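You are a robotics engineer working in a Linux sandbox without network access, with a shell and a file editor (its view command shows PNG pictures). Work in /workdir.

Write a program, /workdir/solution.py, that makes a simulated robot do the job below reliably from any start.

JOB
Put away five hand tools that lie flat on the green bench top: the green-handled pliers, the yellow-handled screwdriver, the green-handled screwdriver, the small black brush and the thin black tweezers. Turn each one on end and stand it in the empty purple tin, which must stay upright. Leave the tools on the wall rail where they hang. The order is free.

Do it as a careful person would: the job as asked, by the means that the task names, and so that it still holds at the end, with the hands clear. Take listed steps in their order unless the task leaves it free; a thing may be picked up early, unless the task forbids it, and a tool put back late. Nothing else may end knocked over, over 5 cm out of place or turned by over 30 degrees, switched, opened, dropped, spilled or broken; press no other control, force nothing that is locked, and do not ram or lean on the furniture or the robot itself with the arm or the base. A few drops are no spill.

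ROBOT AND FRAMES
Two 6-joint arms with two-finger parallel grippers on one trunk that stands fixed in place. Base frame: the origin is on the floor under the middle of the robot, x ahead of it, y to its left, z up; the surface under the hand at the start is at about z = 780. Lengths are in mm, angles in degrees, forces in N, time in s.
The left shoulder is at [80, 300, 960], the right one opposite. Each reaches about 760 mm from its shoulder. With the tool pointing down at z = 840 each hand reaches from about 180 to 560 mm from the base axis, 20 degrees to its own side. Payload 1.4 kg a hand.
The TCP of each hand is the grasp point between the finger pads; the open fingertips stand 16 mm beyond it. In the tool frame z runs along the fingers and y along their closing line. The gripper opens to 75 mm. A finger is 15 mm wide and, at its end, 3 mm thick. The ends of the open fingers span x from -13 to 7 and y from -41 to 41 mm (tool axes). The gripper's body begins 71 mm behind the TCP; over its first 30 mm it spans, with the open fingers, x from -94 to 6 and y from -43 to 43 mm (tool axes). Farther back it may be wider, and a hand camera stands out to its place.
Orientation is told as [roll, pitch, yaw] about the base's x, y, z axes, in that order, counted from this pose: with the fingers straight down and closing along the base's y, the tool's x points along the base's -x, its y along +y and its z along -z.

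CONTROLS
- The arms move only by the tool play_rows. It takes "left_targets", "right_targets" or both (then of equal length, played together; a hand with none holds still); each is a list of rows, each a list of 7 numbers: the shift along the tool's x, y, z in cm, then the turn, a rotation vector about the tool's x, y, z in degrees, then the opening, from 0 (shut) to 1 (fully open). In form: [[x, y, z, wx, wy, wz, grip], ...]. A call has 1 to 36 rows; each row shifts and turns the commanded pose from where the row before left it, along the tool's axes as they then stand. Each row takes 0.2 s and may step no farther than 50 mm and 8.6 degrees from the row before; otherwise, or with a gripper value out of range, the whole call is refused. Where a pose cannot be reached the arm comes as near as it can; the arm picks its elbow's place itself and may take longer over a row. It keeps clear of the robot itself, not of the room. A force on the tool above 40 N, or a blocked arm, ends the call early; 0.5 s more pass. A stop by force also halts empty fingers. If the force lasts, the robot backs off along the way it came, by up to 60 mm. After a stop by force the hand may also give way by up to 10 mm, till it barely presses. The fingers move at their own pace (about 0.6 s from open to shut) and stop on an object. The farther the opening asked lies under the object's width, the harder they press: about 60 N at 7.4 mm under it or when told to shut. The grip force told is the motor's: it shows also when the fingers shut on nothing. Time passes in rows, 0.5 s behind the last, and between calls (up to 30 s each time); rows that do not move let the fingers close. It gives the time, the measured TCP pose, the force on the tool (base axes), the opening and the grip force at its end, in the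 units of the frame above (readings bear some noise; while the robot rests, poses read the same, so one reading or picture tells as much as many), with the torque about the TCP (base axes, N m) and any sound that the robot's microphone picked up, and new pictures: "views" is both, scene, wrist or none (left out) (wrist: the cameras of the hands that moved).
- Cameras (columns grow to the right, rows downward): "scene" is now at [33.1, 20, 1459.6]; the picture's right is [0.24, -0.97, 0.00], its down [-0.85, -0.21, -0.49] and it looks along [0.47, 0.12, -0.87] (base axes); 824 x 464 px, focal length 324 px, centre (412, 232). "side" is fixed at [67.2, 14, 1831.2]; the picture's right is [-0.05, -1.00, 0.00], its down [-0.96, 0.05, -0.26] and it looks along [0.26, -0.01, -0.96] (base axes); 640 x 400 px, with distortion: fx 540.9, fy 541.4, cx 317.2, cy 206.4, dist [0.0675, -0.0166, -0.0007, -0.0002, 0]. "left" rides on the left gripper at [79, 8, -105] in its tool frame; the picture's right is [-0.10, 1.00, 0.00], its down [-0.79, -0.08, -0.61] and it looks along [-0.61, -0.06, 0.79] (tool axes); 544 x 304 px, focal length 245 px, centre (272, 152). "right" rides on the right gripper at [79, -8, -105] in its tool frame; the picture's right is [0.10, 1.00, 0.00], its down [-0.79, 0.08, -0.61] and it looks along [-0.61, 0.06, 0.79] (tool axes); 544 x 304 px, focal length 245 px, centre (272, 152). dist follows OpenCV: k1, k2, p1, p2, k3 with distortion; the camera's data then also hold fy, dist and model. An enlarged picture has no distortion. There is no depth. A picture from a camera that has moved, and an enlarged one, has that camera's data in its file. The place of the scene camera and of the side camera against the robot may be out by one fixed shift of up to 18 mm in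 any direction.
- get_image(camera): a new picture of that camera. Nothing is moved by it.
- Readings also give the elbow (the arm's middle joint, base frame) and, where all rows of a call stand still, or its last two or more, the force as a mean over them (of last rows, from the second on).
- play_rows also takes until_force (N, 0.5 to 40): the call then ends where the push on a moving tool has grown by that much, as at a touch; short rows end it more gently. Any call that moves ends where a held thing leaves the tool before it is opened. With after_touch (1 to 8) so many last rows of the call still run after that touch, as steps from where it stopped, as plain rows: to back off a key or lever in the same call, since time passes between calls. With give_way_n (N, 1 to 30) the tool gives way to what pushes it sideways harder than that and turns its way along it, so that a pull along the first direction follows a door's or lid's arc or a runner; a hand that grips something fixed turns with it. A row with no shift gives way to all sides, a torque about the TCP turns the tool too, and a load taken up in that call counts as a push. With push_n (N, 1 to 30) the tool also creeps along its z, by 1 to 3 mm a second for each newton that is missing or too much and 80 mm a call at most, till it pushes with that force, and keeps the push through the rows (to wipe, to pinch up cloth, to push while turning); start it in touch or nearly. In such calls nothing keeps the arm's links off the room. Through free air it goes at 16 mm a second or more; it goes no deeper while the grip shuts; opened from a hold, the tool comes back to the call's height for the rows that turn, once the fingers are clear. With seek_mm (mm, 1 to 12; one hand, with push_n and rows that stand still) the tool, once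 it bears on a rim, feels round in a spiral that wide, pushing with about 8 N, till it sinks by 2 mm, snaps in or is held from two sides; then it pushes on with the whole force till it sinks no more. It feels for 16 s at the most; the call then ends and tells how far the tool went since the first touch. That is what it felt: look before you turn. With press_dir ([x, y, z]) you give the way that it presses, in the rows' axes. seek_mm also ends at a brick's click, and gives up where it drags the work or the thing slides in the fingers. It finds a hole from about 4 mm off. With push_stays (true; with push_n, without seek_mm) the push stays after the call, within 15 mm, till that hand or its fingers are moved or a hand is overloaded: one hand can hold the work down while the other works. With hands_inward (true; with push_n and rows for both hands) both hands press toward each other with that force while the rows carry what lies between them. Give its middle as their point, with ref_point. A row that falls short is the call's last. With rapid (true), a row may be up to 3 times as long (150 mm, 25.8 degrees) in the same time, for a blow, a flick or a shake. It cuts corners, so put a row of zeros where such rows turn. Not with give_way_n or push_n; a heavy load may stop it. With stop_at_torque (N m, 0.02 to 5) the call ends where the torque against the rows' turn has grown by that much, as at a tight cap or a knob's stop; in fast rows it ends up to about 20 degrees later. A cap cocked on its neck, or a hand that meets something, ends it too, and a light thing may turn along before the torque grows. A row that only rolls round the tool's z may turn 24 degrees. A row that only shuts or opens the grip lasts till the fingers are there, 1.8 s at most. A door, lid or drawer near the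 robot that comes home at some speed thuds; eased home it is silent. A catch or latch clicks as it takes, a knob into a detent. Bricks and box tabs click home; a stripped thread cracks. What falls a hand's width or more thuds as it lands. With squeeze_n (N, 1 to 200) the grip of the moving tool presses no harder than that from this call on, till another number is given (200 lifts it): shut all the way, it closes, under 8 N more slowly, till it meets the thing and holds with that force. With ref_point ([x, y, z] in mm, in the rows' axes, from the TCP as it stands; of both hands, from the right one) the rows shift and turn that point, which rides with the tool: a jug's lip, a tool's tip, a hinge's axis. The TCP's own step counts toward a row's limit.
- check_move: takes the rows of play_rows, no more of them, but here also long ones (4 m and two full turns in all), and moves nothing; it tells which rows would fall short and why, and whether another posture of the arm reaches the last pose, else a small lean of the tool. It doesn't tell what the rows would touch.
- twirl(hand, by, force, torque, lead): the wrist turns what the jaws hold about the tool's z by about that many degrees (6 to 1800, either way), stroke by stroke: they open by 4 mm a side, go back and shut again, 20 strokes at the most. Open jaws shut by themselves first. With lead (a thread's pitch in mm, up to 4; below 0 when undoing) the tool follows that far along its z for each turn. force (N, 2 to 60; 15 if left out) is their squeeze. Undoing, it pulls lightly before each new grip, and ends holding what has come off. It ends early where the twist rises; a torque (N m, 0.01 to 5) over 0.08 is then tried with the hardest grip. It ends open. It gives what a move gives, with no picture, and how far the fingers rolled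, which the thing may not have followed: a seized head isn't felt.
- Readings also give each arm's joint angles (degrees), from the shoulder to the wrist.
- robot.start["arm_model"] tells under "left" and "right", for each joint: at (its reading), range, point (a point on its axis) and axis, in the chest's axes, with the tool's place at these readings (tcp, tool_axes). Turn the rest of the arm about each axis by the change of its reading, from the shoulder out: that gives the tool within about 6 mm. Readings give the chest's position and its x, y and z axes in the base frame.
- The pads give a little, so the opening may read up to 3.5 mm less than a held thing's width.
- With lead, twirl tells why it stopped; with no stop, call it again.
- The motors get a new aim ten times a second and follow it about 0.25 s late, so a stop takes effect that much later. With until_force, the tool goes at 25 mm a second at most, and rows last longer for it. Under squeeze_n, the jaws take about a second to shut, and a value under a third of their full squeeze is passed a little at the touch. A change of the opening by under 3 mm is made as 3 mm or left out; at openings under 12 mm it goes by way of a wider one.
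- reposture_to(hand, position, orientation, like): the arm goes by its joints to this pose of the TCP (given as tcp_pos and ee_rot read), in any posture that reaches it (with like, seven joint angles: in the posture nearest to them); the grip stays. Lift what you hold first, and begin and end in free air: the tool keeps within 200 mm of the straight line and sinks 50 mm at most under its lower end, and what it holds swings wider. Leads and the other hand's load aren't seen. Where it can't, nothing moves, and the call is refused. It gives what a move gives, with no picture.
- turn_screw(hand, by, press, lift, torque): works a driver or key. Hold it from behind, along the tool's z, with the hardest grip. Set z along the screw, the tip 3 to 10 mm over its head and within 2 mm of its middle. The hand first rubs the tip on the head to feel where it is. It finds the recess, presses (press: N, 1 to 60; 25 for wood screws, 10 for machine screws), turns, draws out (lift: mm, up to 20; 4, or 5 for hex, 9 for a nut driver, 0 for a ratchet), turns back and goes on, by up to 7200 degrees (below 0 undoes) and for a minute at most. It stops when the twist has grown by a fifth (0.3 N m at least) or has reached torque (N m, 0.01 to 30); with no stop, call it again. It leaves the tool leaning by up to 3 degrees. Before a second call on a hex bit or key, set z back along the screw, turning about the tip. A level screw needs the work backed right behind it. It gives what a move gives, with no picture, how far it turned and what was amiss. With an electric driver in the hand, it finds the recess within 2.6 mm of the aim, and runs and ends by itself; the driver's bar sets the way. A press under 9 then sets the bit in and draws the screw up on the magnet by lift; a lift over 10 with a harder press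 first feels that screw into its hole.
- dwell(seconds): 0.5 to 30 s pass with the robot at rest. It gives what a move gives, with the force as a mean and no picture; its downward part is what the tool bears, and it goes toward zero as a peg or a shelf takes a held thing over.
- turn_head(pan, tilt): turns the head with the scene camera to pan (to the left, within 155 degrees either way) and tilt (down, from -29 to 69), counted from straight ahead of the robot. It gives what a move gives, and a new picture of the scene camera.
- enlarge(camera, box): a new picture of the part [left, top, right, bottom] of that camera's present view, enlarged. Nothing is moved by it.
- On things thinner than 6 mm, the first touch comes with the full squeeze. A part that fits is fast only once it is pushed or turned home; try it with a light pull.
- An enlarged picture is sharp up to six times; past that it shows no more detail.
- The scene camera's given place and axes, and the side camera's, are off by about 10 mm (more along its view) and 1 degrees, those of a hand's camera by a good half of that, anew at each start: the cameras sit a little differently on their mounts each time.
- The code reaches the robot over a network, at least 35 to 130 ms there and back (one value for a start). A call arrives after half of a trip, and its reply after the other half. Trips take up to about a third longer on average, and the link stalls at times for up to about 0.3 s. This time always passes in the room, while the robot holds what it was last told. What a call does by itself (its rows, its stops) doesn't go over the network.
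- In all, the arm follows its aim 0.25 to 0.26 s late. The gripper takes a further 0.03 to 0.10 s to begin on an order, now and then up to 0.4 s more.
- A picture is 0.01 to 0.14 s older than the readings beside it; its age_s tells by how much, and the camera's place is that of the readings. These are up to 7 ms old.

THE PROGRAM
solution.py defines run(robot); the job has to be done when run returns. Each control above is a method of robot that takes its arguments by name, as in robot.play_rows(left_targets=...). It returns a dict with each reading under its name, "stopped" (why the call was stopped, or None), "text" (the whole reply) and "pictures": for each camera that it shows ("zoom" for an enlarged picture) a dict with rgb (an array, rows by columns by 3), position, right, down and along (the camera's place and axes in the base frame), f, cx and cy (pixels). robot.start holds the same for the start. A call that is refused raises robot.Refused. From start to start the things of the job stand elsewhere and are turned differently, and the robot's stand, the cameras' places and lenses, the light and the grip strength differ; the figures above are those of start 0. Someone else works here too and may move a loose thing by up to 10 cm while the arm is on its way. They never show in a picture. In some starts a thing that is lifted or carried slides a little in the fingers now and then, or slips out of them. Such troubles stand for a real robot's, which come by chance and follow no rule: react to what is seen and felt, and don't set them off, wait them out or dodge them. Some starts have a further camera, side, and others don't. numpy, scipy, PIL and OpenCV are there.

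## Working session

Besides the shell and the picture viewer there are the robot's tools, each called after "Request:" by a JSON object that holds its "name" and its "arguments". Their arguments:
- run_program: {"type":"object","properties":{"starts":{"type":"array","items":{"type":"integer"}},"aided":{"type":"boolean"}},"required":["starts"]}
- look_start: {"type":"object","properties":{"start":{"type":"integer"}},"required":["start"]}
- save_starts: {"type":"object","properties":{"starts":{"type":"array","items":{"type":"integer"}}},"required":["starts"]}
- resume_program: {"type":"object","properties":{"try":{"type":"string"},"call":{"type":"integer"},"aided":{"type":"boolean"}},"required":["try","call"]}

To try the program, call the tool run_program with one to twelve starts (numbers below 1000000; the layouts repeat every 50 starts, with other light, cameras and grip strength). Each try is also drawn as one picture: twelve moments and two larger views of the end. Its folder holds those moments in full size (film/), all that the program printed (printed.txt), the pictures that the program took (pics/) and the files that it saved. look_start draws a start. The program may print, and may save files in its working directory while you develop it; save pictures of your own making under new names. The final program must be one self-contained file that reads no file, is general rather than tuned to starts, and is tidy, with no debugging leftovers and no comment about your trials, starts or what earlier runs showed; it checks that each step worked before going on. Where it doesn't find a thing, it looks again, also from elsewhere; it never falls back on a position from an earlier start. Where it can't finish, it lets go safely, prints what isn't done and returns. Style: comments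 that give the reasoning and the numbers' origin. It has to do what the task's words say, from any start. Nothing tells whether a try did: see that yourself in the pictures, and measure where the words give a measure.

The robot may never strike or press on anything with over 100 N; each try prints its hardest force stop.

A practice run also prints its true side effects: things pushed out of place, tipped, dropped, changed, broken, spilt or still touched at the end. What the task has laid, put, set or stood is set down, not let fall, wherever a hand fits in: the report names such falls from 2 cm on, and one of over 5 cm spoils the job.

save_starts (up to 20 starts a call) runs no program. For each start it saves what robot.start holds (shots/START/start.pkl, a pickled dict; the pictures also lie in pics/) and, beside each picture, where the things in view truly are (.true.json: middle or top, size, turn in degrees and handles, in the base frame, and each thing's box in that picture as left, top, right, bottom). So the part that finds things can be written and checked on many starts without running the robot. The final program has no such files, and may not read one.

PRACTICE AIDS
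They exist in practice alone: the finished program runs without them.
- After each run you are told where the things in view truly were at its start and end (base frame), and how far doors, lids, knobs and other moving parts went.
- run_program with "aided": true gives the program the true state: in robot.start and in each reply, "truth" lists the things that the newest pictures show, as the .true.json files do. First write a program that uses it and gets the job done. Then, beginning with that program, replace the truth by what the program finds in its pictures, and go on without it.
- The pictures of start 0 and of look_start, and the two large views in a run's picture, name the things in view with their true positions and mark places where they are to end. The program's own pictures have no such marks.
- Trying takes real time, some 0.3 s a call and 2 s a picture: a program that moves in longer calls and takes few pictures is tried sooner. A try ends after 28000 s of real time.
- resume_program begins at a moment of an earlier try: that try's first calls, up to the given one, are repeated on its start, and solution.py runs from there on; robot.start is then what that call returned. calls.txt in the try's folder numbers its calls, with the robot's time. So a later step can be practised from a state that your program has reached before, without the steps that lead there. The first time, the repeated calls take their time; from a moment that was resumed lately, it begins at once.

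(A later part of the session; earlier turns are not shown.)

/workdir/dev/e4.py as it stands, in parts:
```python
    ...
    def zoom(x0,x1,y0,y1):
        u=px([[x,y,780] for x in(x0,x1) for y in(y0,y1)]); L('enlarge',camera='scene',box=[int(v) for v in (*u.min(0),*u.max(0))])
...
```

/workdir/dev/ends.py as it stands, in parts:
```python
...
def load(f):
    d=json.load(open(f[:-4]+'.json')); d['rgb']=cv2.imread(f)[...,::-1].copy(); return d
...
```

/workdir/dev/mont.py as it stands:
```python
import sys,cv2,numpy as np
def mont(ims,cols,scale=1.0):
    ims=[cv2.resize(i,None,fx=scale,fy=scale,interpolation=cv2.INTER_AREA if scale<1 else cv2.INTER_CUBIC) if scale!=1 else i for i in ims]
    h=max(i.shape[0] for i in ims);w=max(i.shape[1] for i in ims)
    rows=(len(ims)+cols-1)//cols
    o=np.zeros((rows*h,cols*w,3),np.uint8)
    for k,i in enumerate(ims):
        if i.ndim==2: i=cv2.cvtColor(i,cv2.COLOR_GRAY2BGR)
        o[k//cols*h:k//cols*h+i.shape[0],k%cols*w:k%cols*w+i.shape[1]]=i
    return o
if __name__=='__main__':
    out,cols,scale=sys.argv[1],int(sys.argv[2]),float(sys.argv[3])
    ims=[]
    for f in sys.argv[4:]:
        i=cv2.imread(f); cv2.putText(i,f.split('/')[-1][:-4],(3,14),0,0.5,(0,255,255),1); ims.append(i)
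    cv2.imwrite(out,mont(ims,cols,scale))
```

Request:
{"name": "run_program", "arguments": {"starts": [203,209,212,218]}}

```text
start 203: the program ran to its end; ended at 576 s after 345 calls; force stops 0; side effects: none; picture: runs/033_start203/film.png
truly, at the start (base frame, mm): flat pliers middle [492.0, -187.0, 785.0], turned -180.0 degrees; tool tin middle [501.0, 123.0, 837.0], turned -7.0 degrees; anti-static brush middle [357.0, 1.0, 786.0], turned -112.0 degrees; cross-head screwdriver middle [450.0, -24.0, 789.0], turned -180.0 degrees; cross-head screwdriver middle [430.0, -204.0, 789.0], turned -180.0 degrees; tweezers middle [659.0, 268.0, 784.0], turned -39.0 degrees; supply board middle [430.0, 350.0, 789.0], turned -100.0 degrees; suspect fuse middle [371.0, 185.0, 785.0], turned -70.0 degrees; flat pliers moving half middle [463.0, -198.0, 785.0], turned to 0.0 degrees (shut 0.0, open 25.0); foam swab middle [514.0, 248.0, 784.0], turned -80.0 degrees; hot air hose middle [572.0, -310.0, 795.0]; spare driver direction slider middle [495.0, -471.0, 808.0], slid to 0.0 (shut 0.0, open 14.0); spare driver chuck middle [361.0, -495.0, 808.0], turned to -0.0 degrees (shut 0.0, open 360.0); splicer battery middle [580.0, 400.0, 826.0], turned -90.0 degrees; label tape middle [630.0, -270.0, 789.0], turned 180.0 degrees; cooling fan module middle [480.0, 525.0, 794.0], turned -150.0 degrees
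truly, at the end (base frame, mm): flat pliers middle [514.0, 135.0, 854.0], turned 159.0 degrees; tool tin middle [502.0, 123.0, 837.0], turned -6.0 degrees; anti-static brush middle [484.0, 127.0, 854.0], turned -32.0 degrees; cross-head screwdriver middle [512.0, 102.0, 860.0], turned 157.0 degrees; cross-head screwdriver middle [510.0, 120.0, 855.0], turned 141.0 degrees; tweezers middle [497.0, 121.0, 837.0], turned -60.0 degrees; spare driver chuck middle [361.0, -495.0, 808.0], turned to -0.0 degrees (shut 0.0, open 360.0); spare driver trigger middle [435.0, -546.0, 808.0], slid to -0.0 (shut 0.0, open 6.0); red test probe middle [350.0, 654.0, 785.0], turned -90.0 degrees; rubber foot middle [350.0, -685.0, 789.0], turned -80.0 degrees; black test probe middle [380.0, 654.0, 785.0], turned -90.0 degrees; spare cordless driver middle [448.0, -556.0, 808.0], turned 177.0 degrees; rubber foot middle [355.0, -711.0, 789.0], turned -80.0 degrees; rubber foot middle [359.0, -736.0, 789.0], turned -80.0 degrees; clear parts tub middle [402.0, -744.0, 810.0], turned -80.0 degrees; cooling fan rotor middle [490.0, 530.0, 796.0], turned to -0.0 degrees (shut 0.0, open 360.0)
truly, parts that move: flat pliers moving half turns from 0 (shut) to 25 (open) degrees: 0 at the start, 0 to 0.4 on the way, 0.3 at the end; spare driver direction slider slides from 0 (shut) to 14 (open) mm: 0 at the start, 0 to 0 on the way, 0 at the end; spare driver chuck turns from 0 (shut) to 360 (open) degrees: -0 at the start, -0 to -0 on the way, -0 at the end; spare driver trigger slides from 0 (shut) to 6 (open) mm: -0 at the start, -0 to -0 on the way, -0 at the end; hot air station power switch turns from -7 (shut) to 7 (open) degrees: -7 at the start, -7 to -7 on the way, -7 at the end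; cooling fan rotor turns from 0 (shut) to 360 (open) degrees: -0 at the start, -0 to -0 on the way, -0 at the end; tweezers sprung leg turns from 0 (shut) to 4 (open) degrees: -0 at the start, -0 to 4.2 on the way, 0.2 at the end; hot air station heat dial turns from 0 (shut) to 120 (open) degrees: 0 at the start, 0 to 0 on the way, 0 at the end
Looking again: the left arm did not get there: stopped in row 4 (left hand): the held thing left the tool; the commanded pose is now the measured one.

start 209: the program ran to its end; ended at 422 s after 251 calls; force stops 0; side effects: none; picture: runs/033_start209/film.png
truly, at the start (base frame, mm): flat pliers middle [442.0, -237.0, 785.0], turned -180.0 degrees; tool tin middle [473.0, 76.0, 837.0], turned 2.0 degrees; anti-static brush middle [329.0, -71.0, 786.0], turned -125.0 degrees; cross-head screwdriver middle [400.0, -74.0, 789.0], turned -180.0 degrees; cross-head screwdriver middle [380.0, -254.0, 789.0], turned -180.0 degrees; tweezers middle [627.0, 274.0, 784.0], turned -90.0 degrees; supply board middle [380.0, 300.0, 789.0], turned -100.0 degrees; flat pliers moving half middle [413.0, -248.0, 785.0], turned to 0.0 degrees (shut 0.0, open 25.0); splicer battery middle [530.0, 350.0, 826.0], turned -90.0 degrees; hot air hose middle [522.0, -360.0, 795.0]; foam swab middle [464.0, 198.0, 784.0], turned -80.0 degrees; cooling fan module middle [430.0, 475.0, 794.0], turned -150.0 degrees; suspect fuse middle [321.0, 135.0, 785.0], turned -70.0 degrees; label tape middle [580.0, -320.0, 789.0], turned 180.0 degrees; cooling fan rotor middle [440.0, 480.0, 796.0], turned to -0.0 degrees (shut 0.0, open 360.0); spare driver direction slider middle [445.0, -521.0, 808.0], slid to 0.0 (shut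 0.0, open 14.0)
truly, at the end (base frame, mm): flat pliers middle [486.0, 89.0, 852.0], turned 164.0 degrees; tool tin middle [472.0, 80.0, 837.0], turned -6.0 degrees; anti-static brush middle [480.0, 82.0, 851.0], turned -34.0 degrees; cross-head screwdriver middle [467.0, 85.0, 858.0], turned 135.0 degrees; cross-head screwdriver middle [449.0, 82.0, 860.0], turned 130.0 degrees; tweezers middle [476.0, 72.0, 842.0], turned -38.0 degrees; spare driver chuck middle [311.0, -545.0, 808.0], turned to -0.0 degrees (shut 0.0, open 360.0); spare driver trigger middle [385.0, -596.0, 808.0], slid to -0.0 (shut 0.0, open 6.0); spare cordless driver middle [398.0, -606.0, 808.0], turned 177.0 degrees; red test probe middle [300.0, 604.0, 785.0], turned -90.0 degrees; black test probe middle [330.0, 604.0, 785.0], turned -90.0 degrees; spare driver direction slider middle [445.0, -521.0, 808.0], slid to 0.0 (shut 0.0, open 14.0); microscope power key middle [600.0, 591.0, 1009.0], slid to -0.0 (shut 0.0, open 3.0); rubber foot middle [300.0, -735.0, 789.0], turned -80.0 degrees; cooling fan rotor middle [440.0, 480.0, 796.0], turned to -0.0 degrees (shut 0.0, open 360.0); cooling fan module middle [430.0, 475.0, 794.0], turned -150.0 degrees
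truly, parts that move: flat pliers moving half turns from 0 (shut) to 25 (open) degrees: 0 at the start, 0 to 1.3 on the way, 1.1 at the end; cooling fan rotor turns from 0 (shut) to 360 (open) degrees: -0 at the start, -0 to -0 on the way, -0 at the end; spare driver direction slider slides from 0 (shut) to 14 (open) mm: 0 at the start, 0 to 0 on the way, 0 at the end; spare driver chuck turns from 0 (shut) to 360 (open) degrees: -0 at the start, -0 to -0 on the way, -0 at the end; spare driver trigger slides from 0 (shut) to 6 (open) mm: -0 at the start, -0 to -0 on the way, -0 at the end; hot air station heat dial turns from 0 (shut) to 120 (open) degrees: 0 at the start, 0 to 0 on the way, 0 at the end; microscope power key slides from 0 (shut) to 3 (open) mm: -0 at the start, -0 to -0 on the way, -0 at the end; tweezers sprung leg turns from 0 (shut) to 4 (open) degrees: -0 at the start, -0 to 4.3 on the way, -0 at the end

start 212: the program ran to its end; ended at 447 s after 257 calls; force stops 0; side effects: none; picture: runs/033_start212/film.png
truly, at the start (base frame, mm): flat pliers middle [392.0, -237.0, 785.0], turned -180.0 degrees; tool tin middle [470.0, 50.0, 837.0], turned -180.0 degrees; anti-static brush middle [242.0, -54.0, 786.0], turned -68.0 degrees; cross-head screwdriver middle [350.0, -74.0, 789.0], turned -180.0 degrees; cross-head screwdriver middle [330.0, -254.0, 789.0], turned -180.0 degrees; tweezers middle [519.0, 247.0, 784.0], turned -121.0 degrees; supply board middle [330.0, 300.0, 789.0], turned -100.0 degrees; splicer battery middle [480.0, 350.0, 826.0], turned -90.0 degrees; flat pliers moving half middle [363.0, -248.0, 785.0], turned to 0.0 degrees (shut 0.0, open 25.0); hot air hose middle [472.0, -360.0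, 795.0]; foam swab middle [414.0, 198.0, 784.0], turned -80.0 degrees; label tape middle [530.0, -320.0, 789.0], turned 180.0 degrees; tweezers sprung leg middle [523.0, 245.0, 784.0], turned to -0.0 degrees (shut 0.0, open 4.0); hot air wand middle [585.0, -202.0, 834.0], turned 20.0 degrees; cooling fan module middle [380.0, 475.0, 794.0], turned -150.0 degrees; cooling fan rotor middle [390.0, 480.0, 796.0], turned to -0.0 degrees (shut 0.0, open 360.0)
truly, at the end (base frame, mm): flat pliers middle [487.0, 54.0, 853.0], turned 134.0 degrees; tool tin middle [470.0, 50.0, 837.0], turned 180.0 degrees; anti-static brush middle [469.0, 56.0, 851.0], turned 73.0 degrees; cross-head screwdriver middle [473.0, 41.0, 859.0], turned 151.0 degrees; cross-head screwdriver middle [453.0, 55.0, 857.0], turned 111.0 degrees; tweezers middle [483.0, 55.0, 838.0], turned 114.0 degrees; microscope power key middle [550.0, 591.0, 1009.0], slid to -0.0 (shut 0.0, open 3.0); spare driver chuck middle [261.0, -545.0, 808.0], turned to -0.0 degrees (shut 0.0, open 360.0); spare driver trigger middle [335.0, -596.0, 808.0], slid to -0.0 (shut 0.0, open 6.0); spare cordless driver middle [348.0, -606.0, 808.0], turned 177.0 degrees; spare driver direction slider middle [395.0, -521.0, 808.0], slid to 0.0 (shut 0.0, open 14.0); black test probe middle [280.0, 604.0, 785.0], turned -90.0 degrees; red test probe middle [250.0, 604.0, 785.0], turned -90.0 degrees; cooling fan rotor middle [390.0, 480.0, 796.0], turned to -0.0 degrees (shut 0.0, open 360.0); cooling fan module middle [380.0, 475.0, 794.0], turned -150.0 degrees; rubber foot middle [250.0, -735.0, 789.0], turned -80.0 degrees
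truly, parts that move: flat pliers moving half turns from 0 (shut) to 25 (open) degrees: 0 at the start, 0 to 2.1 on the way, 2.1 at the end; tweezers sprung leg turns from 0 (shut) to 4 (open) degrees: -0 at the start, -0 to 4.2 on the way, -0 at the end; cooling fan rotor turns from 0 (shut) to 360 (open) degrees: -0 at the start, -0 to -0 on the way, -0 at the end; spare driver direction slider slides from 0 (shut) to 14 (open) mm: 0 at the start, 0 to 0 on the way, 0 at the end; hot air station heat dial turns from 0 (shut) to 120 (open) degrees: 0 at the start, 0 to 0 on the way, 0 at the end; hot air station air dial turns from 0 (shut) to 90 (open) degrees: 0 at the start, 0 to 0 on the way, 0 at the end; microscope power key slides from 0 (shut) to 3 (open) mm: -0 at the start, -0 to -0 on the way, -0 at the end; spare driver chuck turns from 0 (shut) to 360 (open) degrees: -0 at the start, -0 to -0 on the way, -0 at the end

start 218: the program ran to its end; ended at 487 s after 279 calls; force stops 0; side effects: none; picture: runs/033_start218/film.png
truly, at the start (base frame, mm): flat pliers middle [442.0, -237.0, 785.0], turned -180.0 degrees; tool tin middle [506.0, -41.0, 837.0], turned 178.0 degrees; anti-static brush middle [309.0, 18.0, 786.0], turned 142.0 degrees; cross-head screwdriver middle [400.0, -74.0, 789.0], turned -180.0 degrees; cross-head screwdriver middle [380.0, -254.0, 789.0], turned -180.0 degrees; tweezers middle [633.0, 245.0, 784.0], turned 2.0 degrees; supply board middle [380.0, 300.0, 789.0], turned -100.0 degrees; flat pliers moving half middle [413.0, -248.0, 785.0], turned to 0.0 degrees (shut 0.0, open 25.0); splicer battery middle [530.0, 350.0, 826.0], turned -90.0 degrees; hot air hose middle [522.0, -360.0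, 795.0]; foam swab middle [464.0, 198.0, 784.0], turned -80.0 degrees; cooling fan module middle [430.0, 475.0, 794.0], turned -150.0 degrees; cooling fan rotor middle [440.0, 480.0, 796.0], turned to -0.0 degrees (shut 0.0, open 360.0); label tape middle [580.0, -320.0, 789.0], turned 180.0 degrees; suspect fuse middle [321.0, 135.0, 785.0], turned -70.0 degrees; spare driver direction slider middle [445.0, -521.0, 808.0], slid to 0.0 (shut 0.0, open 14.0)
truly, at the end (base frame, mm): flat pliers middle [521.0, -34.0, 853.0], turned 139.0 degrees; tool tin middle [506.0, -41.0, 837.0], turned 178.0 degrees; anti-static brush middle [510.0, -49.0, 850.0], turned 120.0 degrees; cross-head screwdriver middle [501.0, -42.0, 865.0], turned -141.0 degrees; cross-head screwdriver middle [491.0, -29.0, 858.0], turned 132.0 degrees; tweezers middle [514.0, -54.0, 841.0], turned -146.0 degrees; spare driver chuck middle [311.0, -545.0, 808.0], turned to -0.0 degrees (shut 0.0, open 360.0); spare driver trigger middle [385.0, -596.0, 808.0], slid to -0.0 (shut 0.0, open 6.0); red test probe middle [300.0, 604.0, 785.0], turned -90.0 degrees; black test probe middle [330.0, 604.0, 785.0], turned -90.0 degrees; spare cordless driver middle [398.0, -606.0, 808.0], turned 177.0 degrees; microscope power key middle [600.0, 591.0, 1009.0], slid to -0.0 (shut 0.0, open 3.0); spare driver direction slider middle [445.0, -521.0, 808.0], slid to 0.0 (shut 0.0, open 14.0); cooling fan rotor middle [440.0, 480.0, 796.0], turned to -0.0 degrees (shut 0.0, open 360.0); cooling fan module middle [430.0, 475.0, 794.0], turned -150.0 degrees; rubber foot middle [300.0, -735.0, 789.0], turned -80.0 degrees
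truly, parts that move: flat pliers moving half turns from 0 (shut) to 25 (open) degrees: 0 at the start, 0 to 0.4 on the way, 0.3 at the end; cooling fan rotor turns from 0 (shut) to 360 (open) degrees: -0 at the start, -0 to -0 on the way, -0 at the end; spare driver direction slider slides from 0 (shut) to 14 (open) mm: 0 at the start, 0 to 0 on the way, 0 at the end; hot air station heat dial turns from 0 (shut) to 120 (open) degrees: 0 at the start, 0 to 0 on the way, 0 at the end; microscope power key slides from 0 (shut) to 3 (open) mm: -0 at the start, -0 to -0 on the way, -0 at the end; spare driver chuck turns from 0 (shut) to 360 (open) degrees: -0 at the start, -0 to -0 on the way, -0 at the end; spare driver trigger slides from 0 (shut) to 6 (open) mm: -0 at the start, -0 to -0 on the way, -0 at the end; tweezers sprung leg turns from 0 (shut) to 4 (open) degrees: -0 at the start, -0 to 4.2 on the way, 0.4 at the end
```

```bash
cd /workdir; python3 - <<'EOF'
import glob,cv2,json,sys
sys.path.insert(0,'dev')
from mont import mont
ims=[]
for d in sorted(glob.glob('runs/030_start*'))+sorted(glob.glob('runs/033_start*')):
    im=cv2.imread(sorted(glob.glob(d+'/pics/*zoom.png'))[-1]); cv2.putText(im,d.split('_')[-1],(5,30),0,1,(0,255,255),2); ims.append(im)
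cv2.imwrite('v/b.png',mont(ims,4,0.5))
zs=sorted(glob.glob('runs/033_start203/pics/*zoom.png')); f0=json.load(open(zs[-1][:-4]+'.json'))['f']
ims=[]
for z in zs:
    if abs(json.load(open(z[:-4]+'.json'))['f']-f0)<0.01:
        im=cv2.imread(z); cv2.putText(im,z.split('/')[-1],(5,30),0,1,(0,255,255),2); ims.append(im)
cv2.imwrite('v/a.png',mont(ims[1:],4,0.5))
EOF
cmp solution.py final_030.py && echo same
```

```text
same
```

View /workdir/v/a.png

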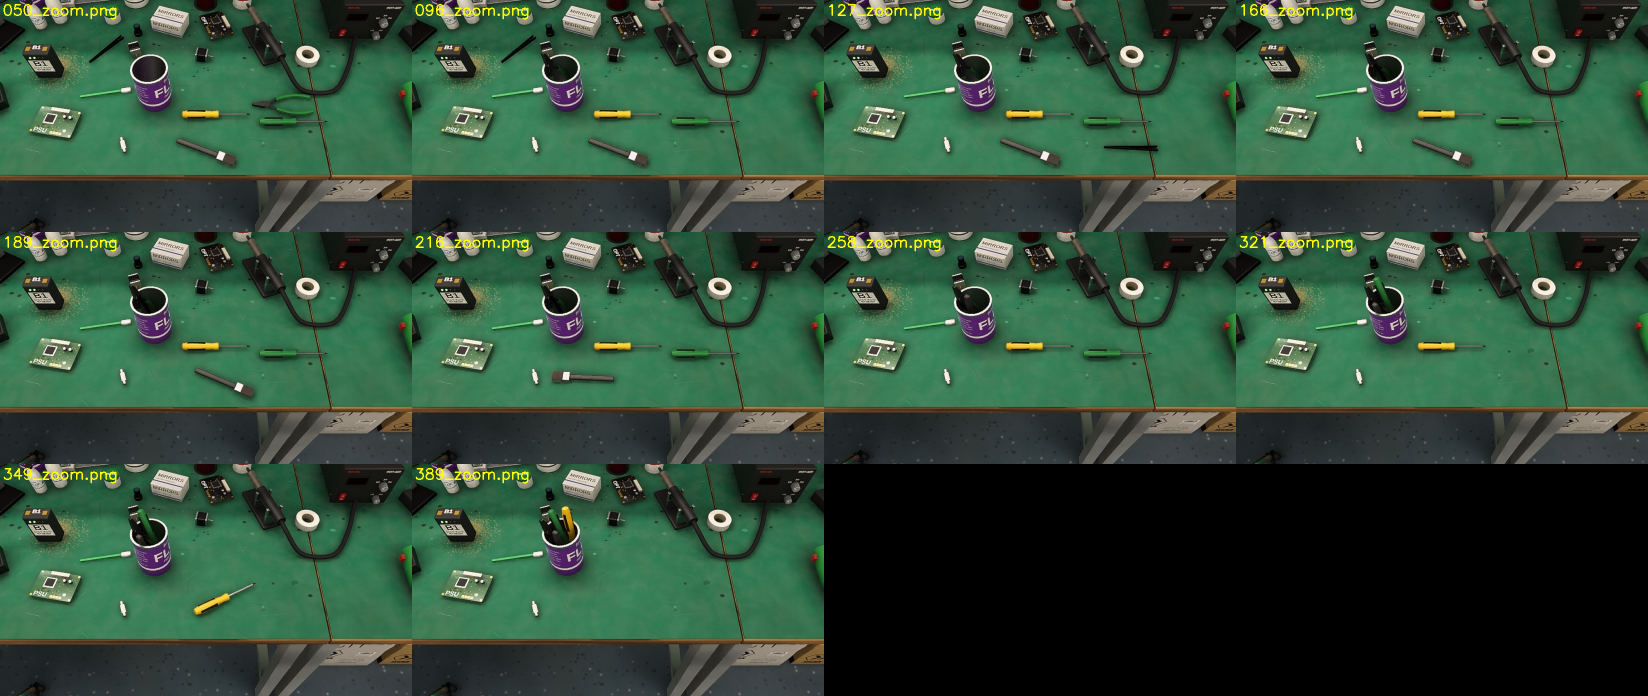

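View /workdir/v/b.png

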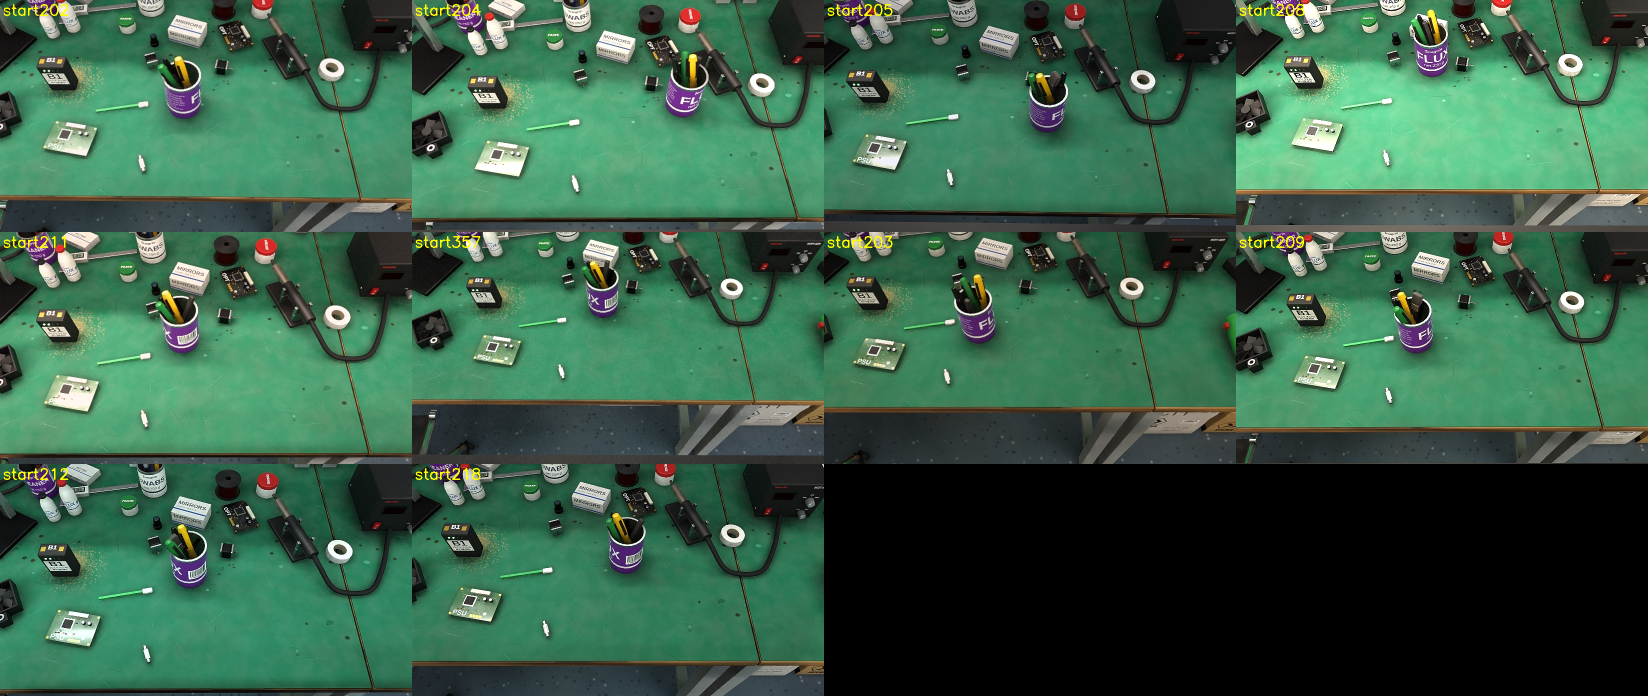

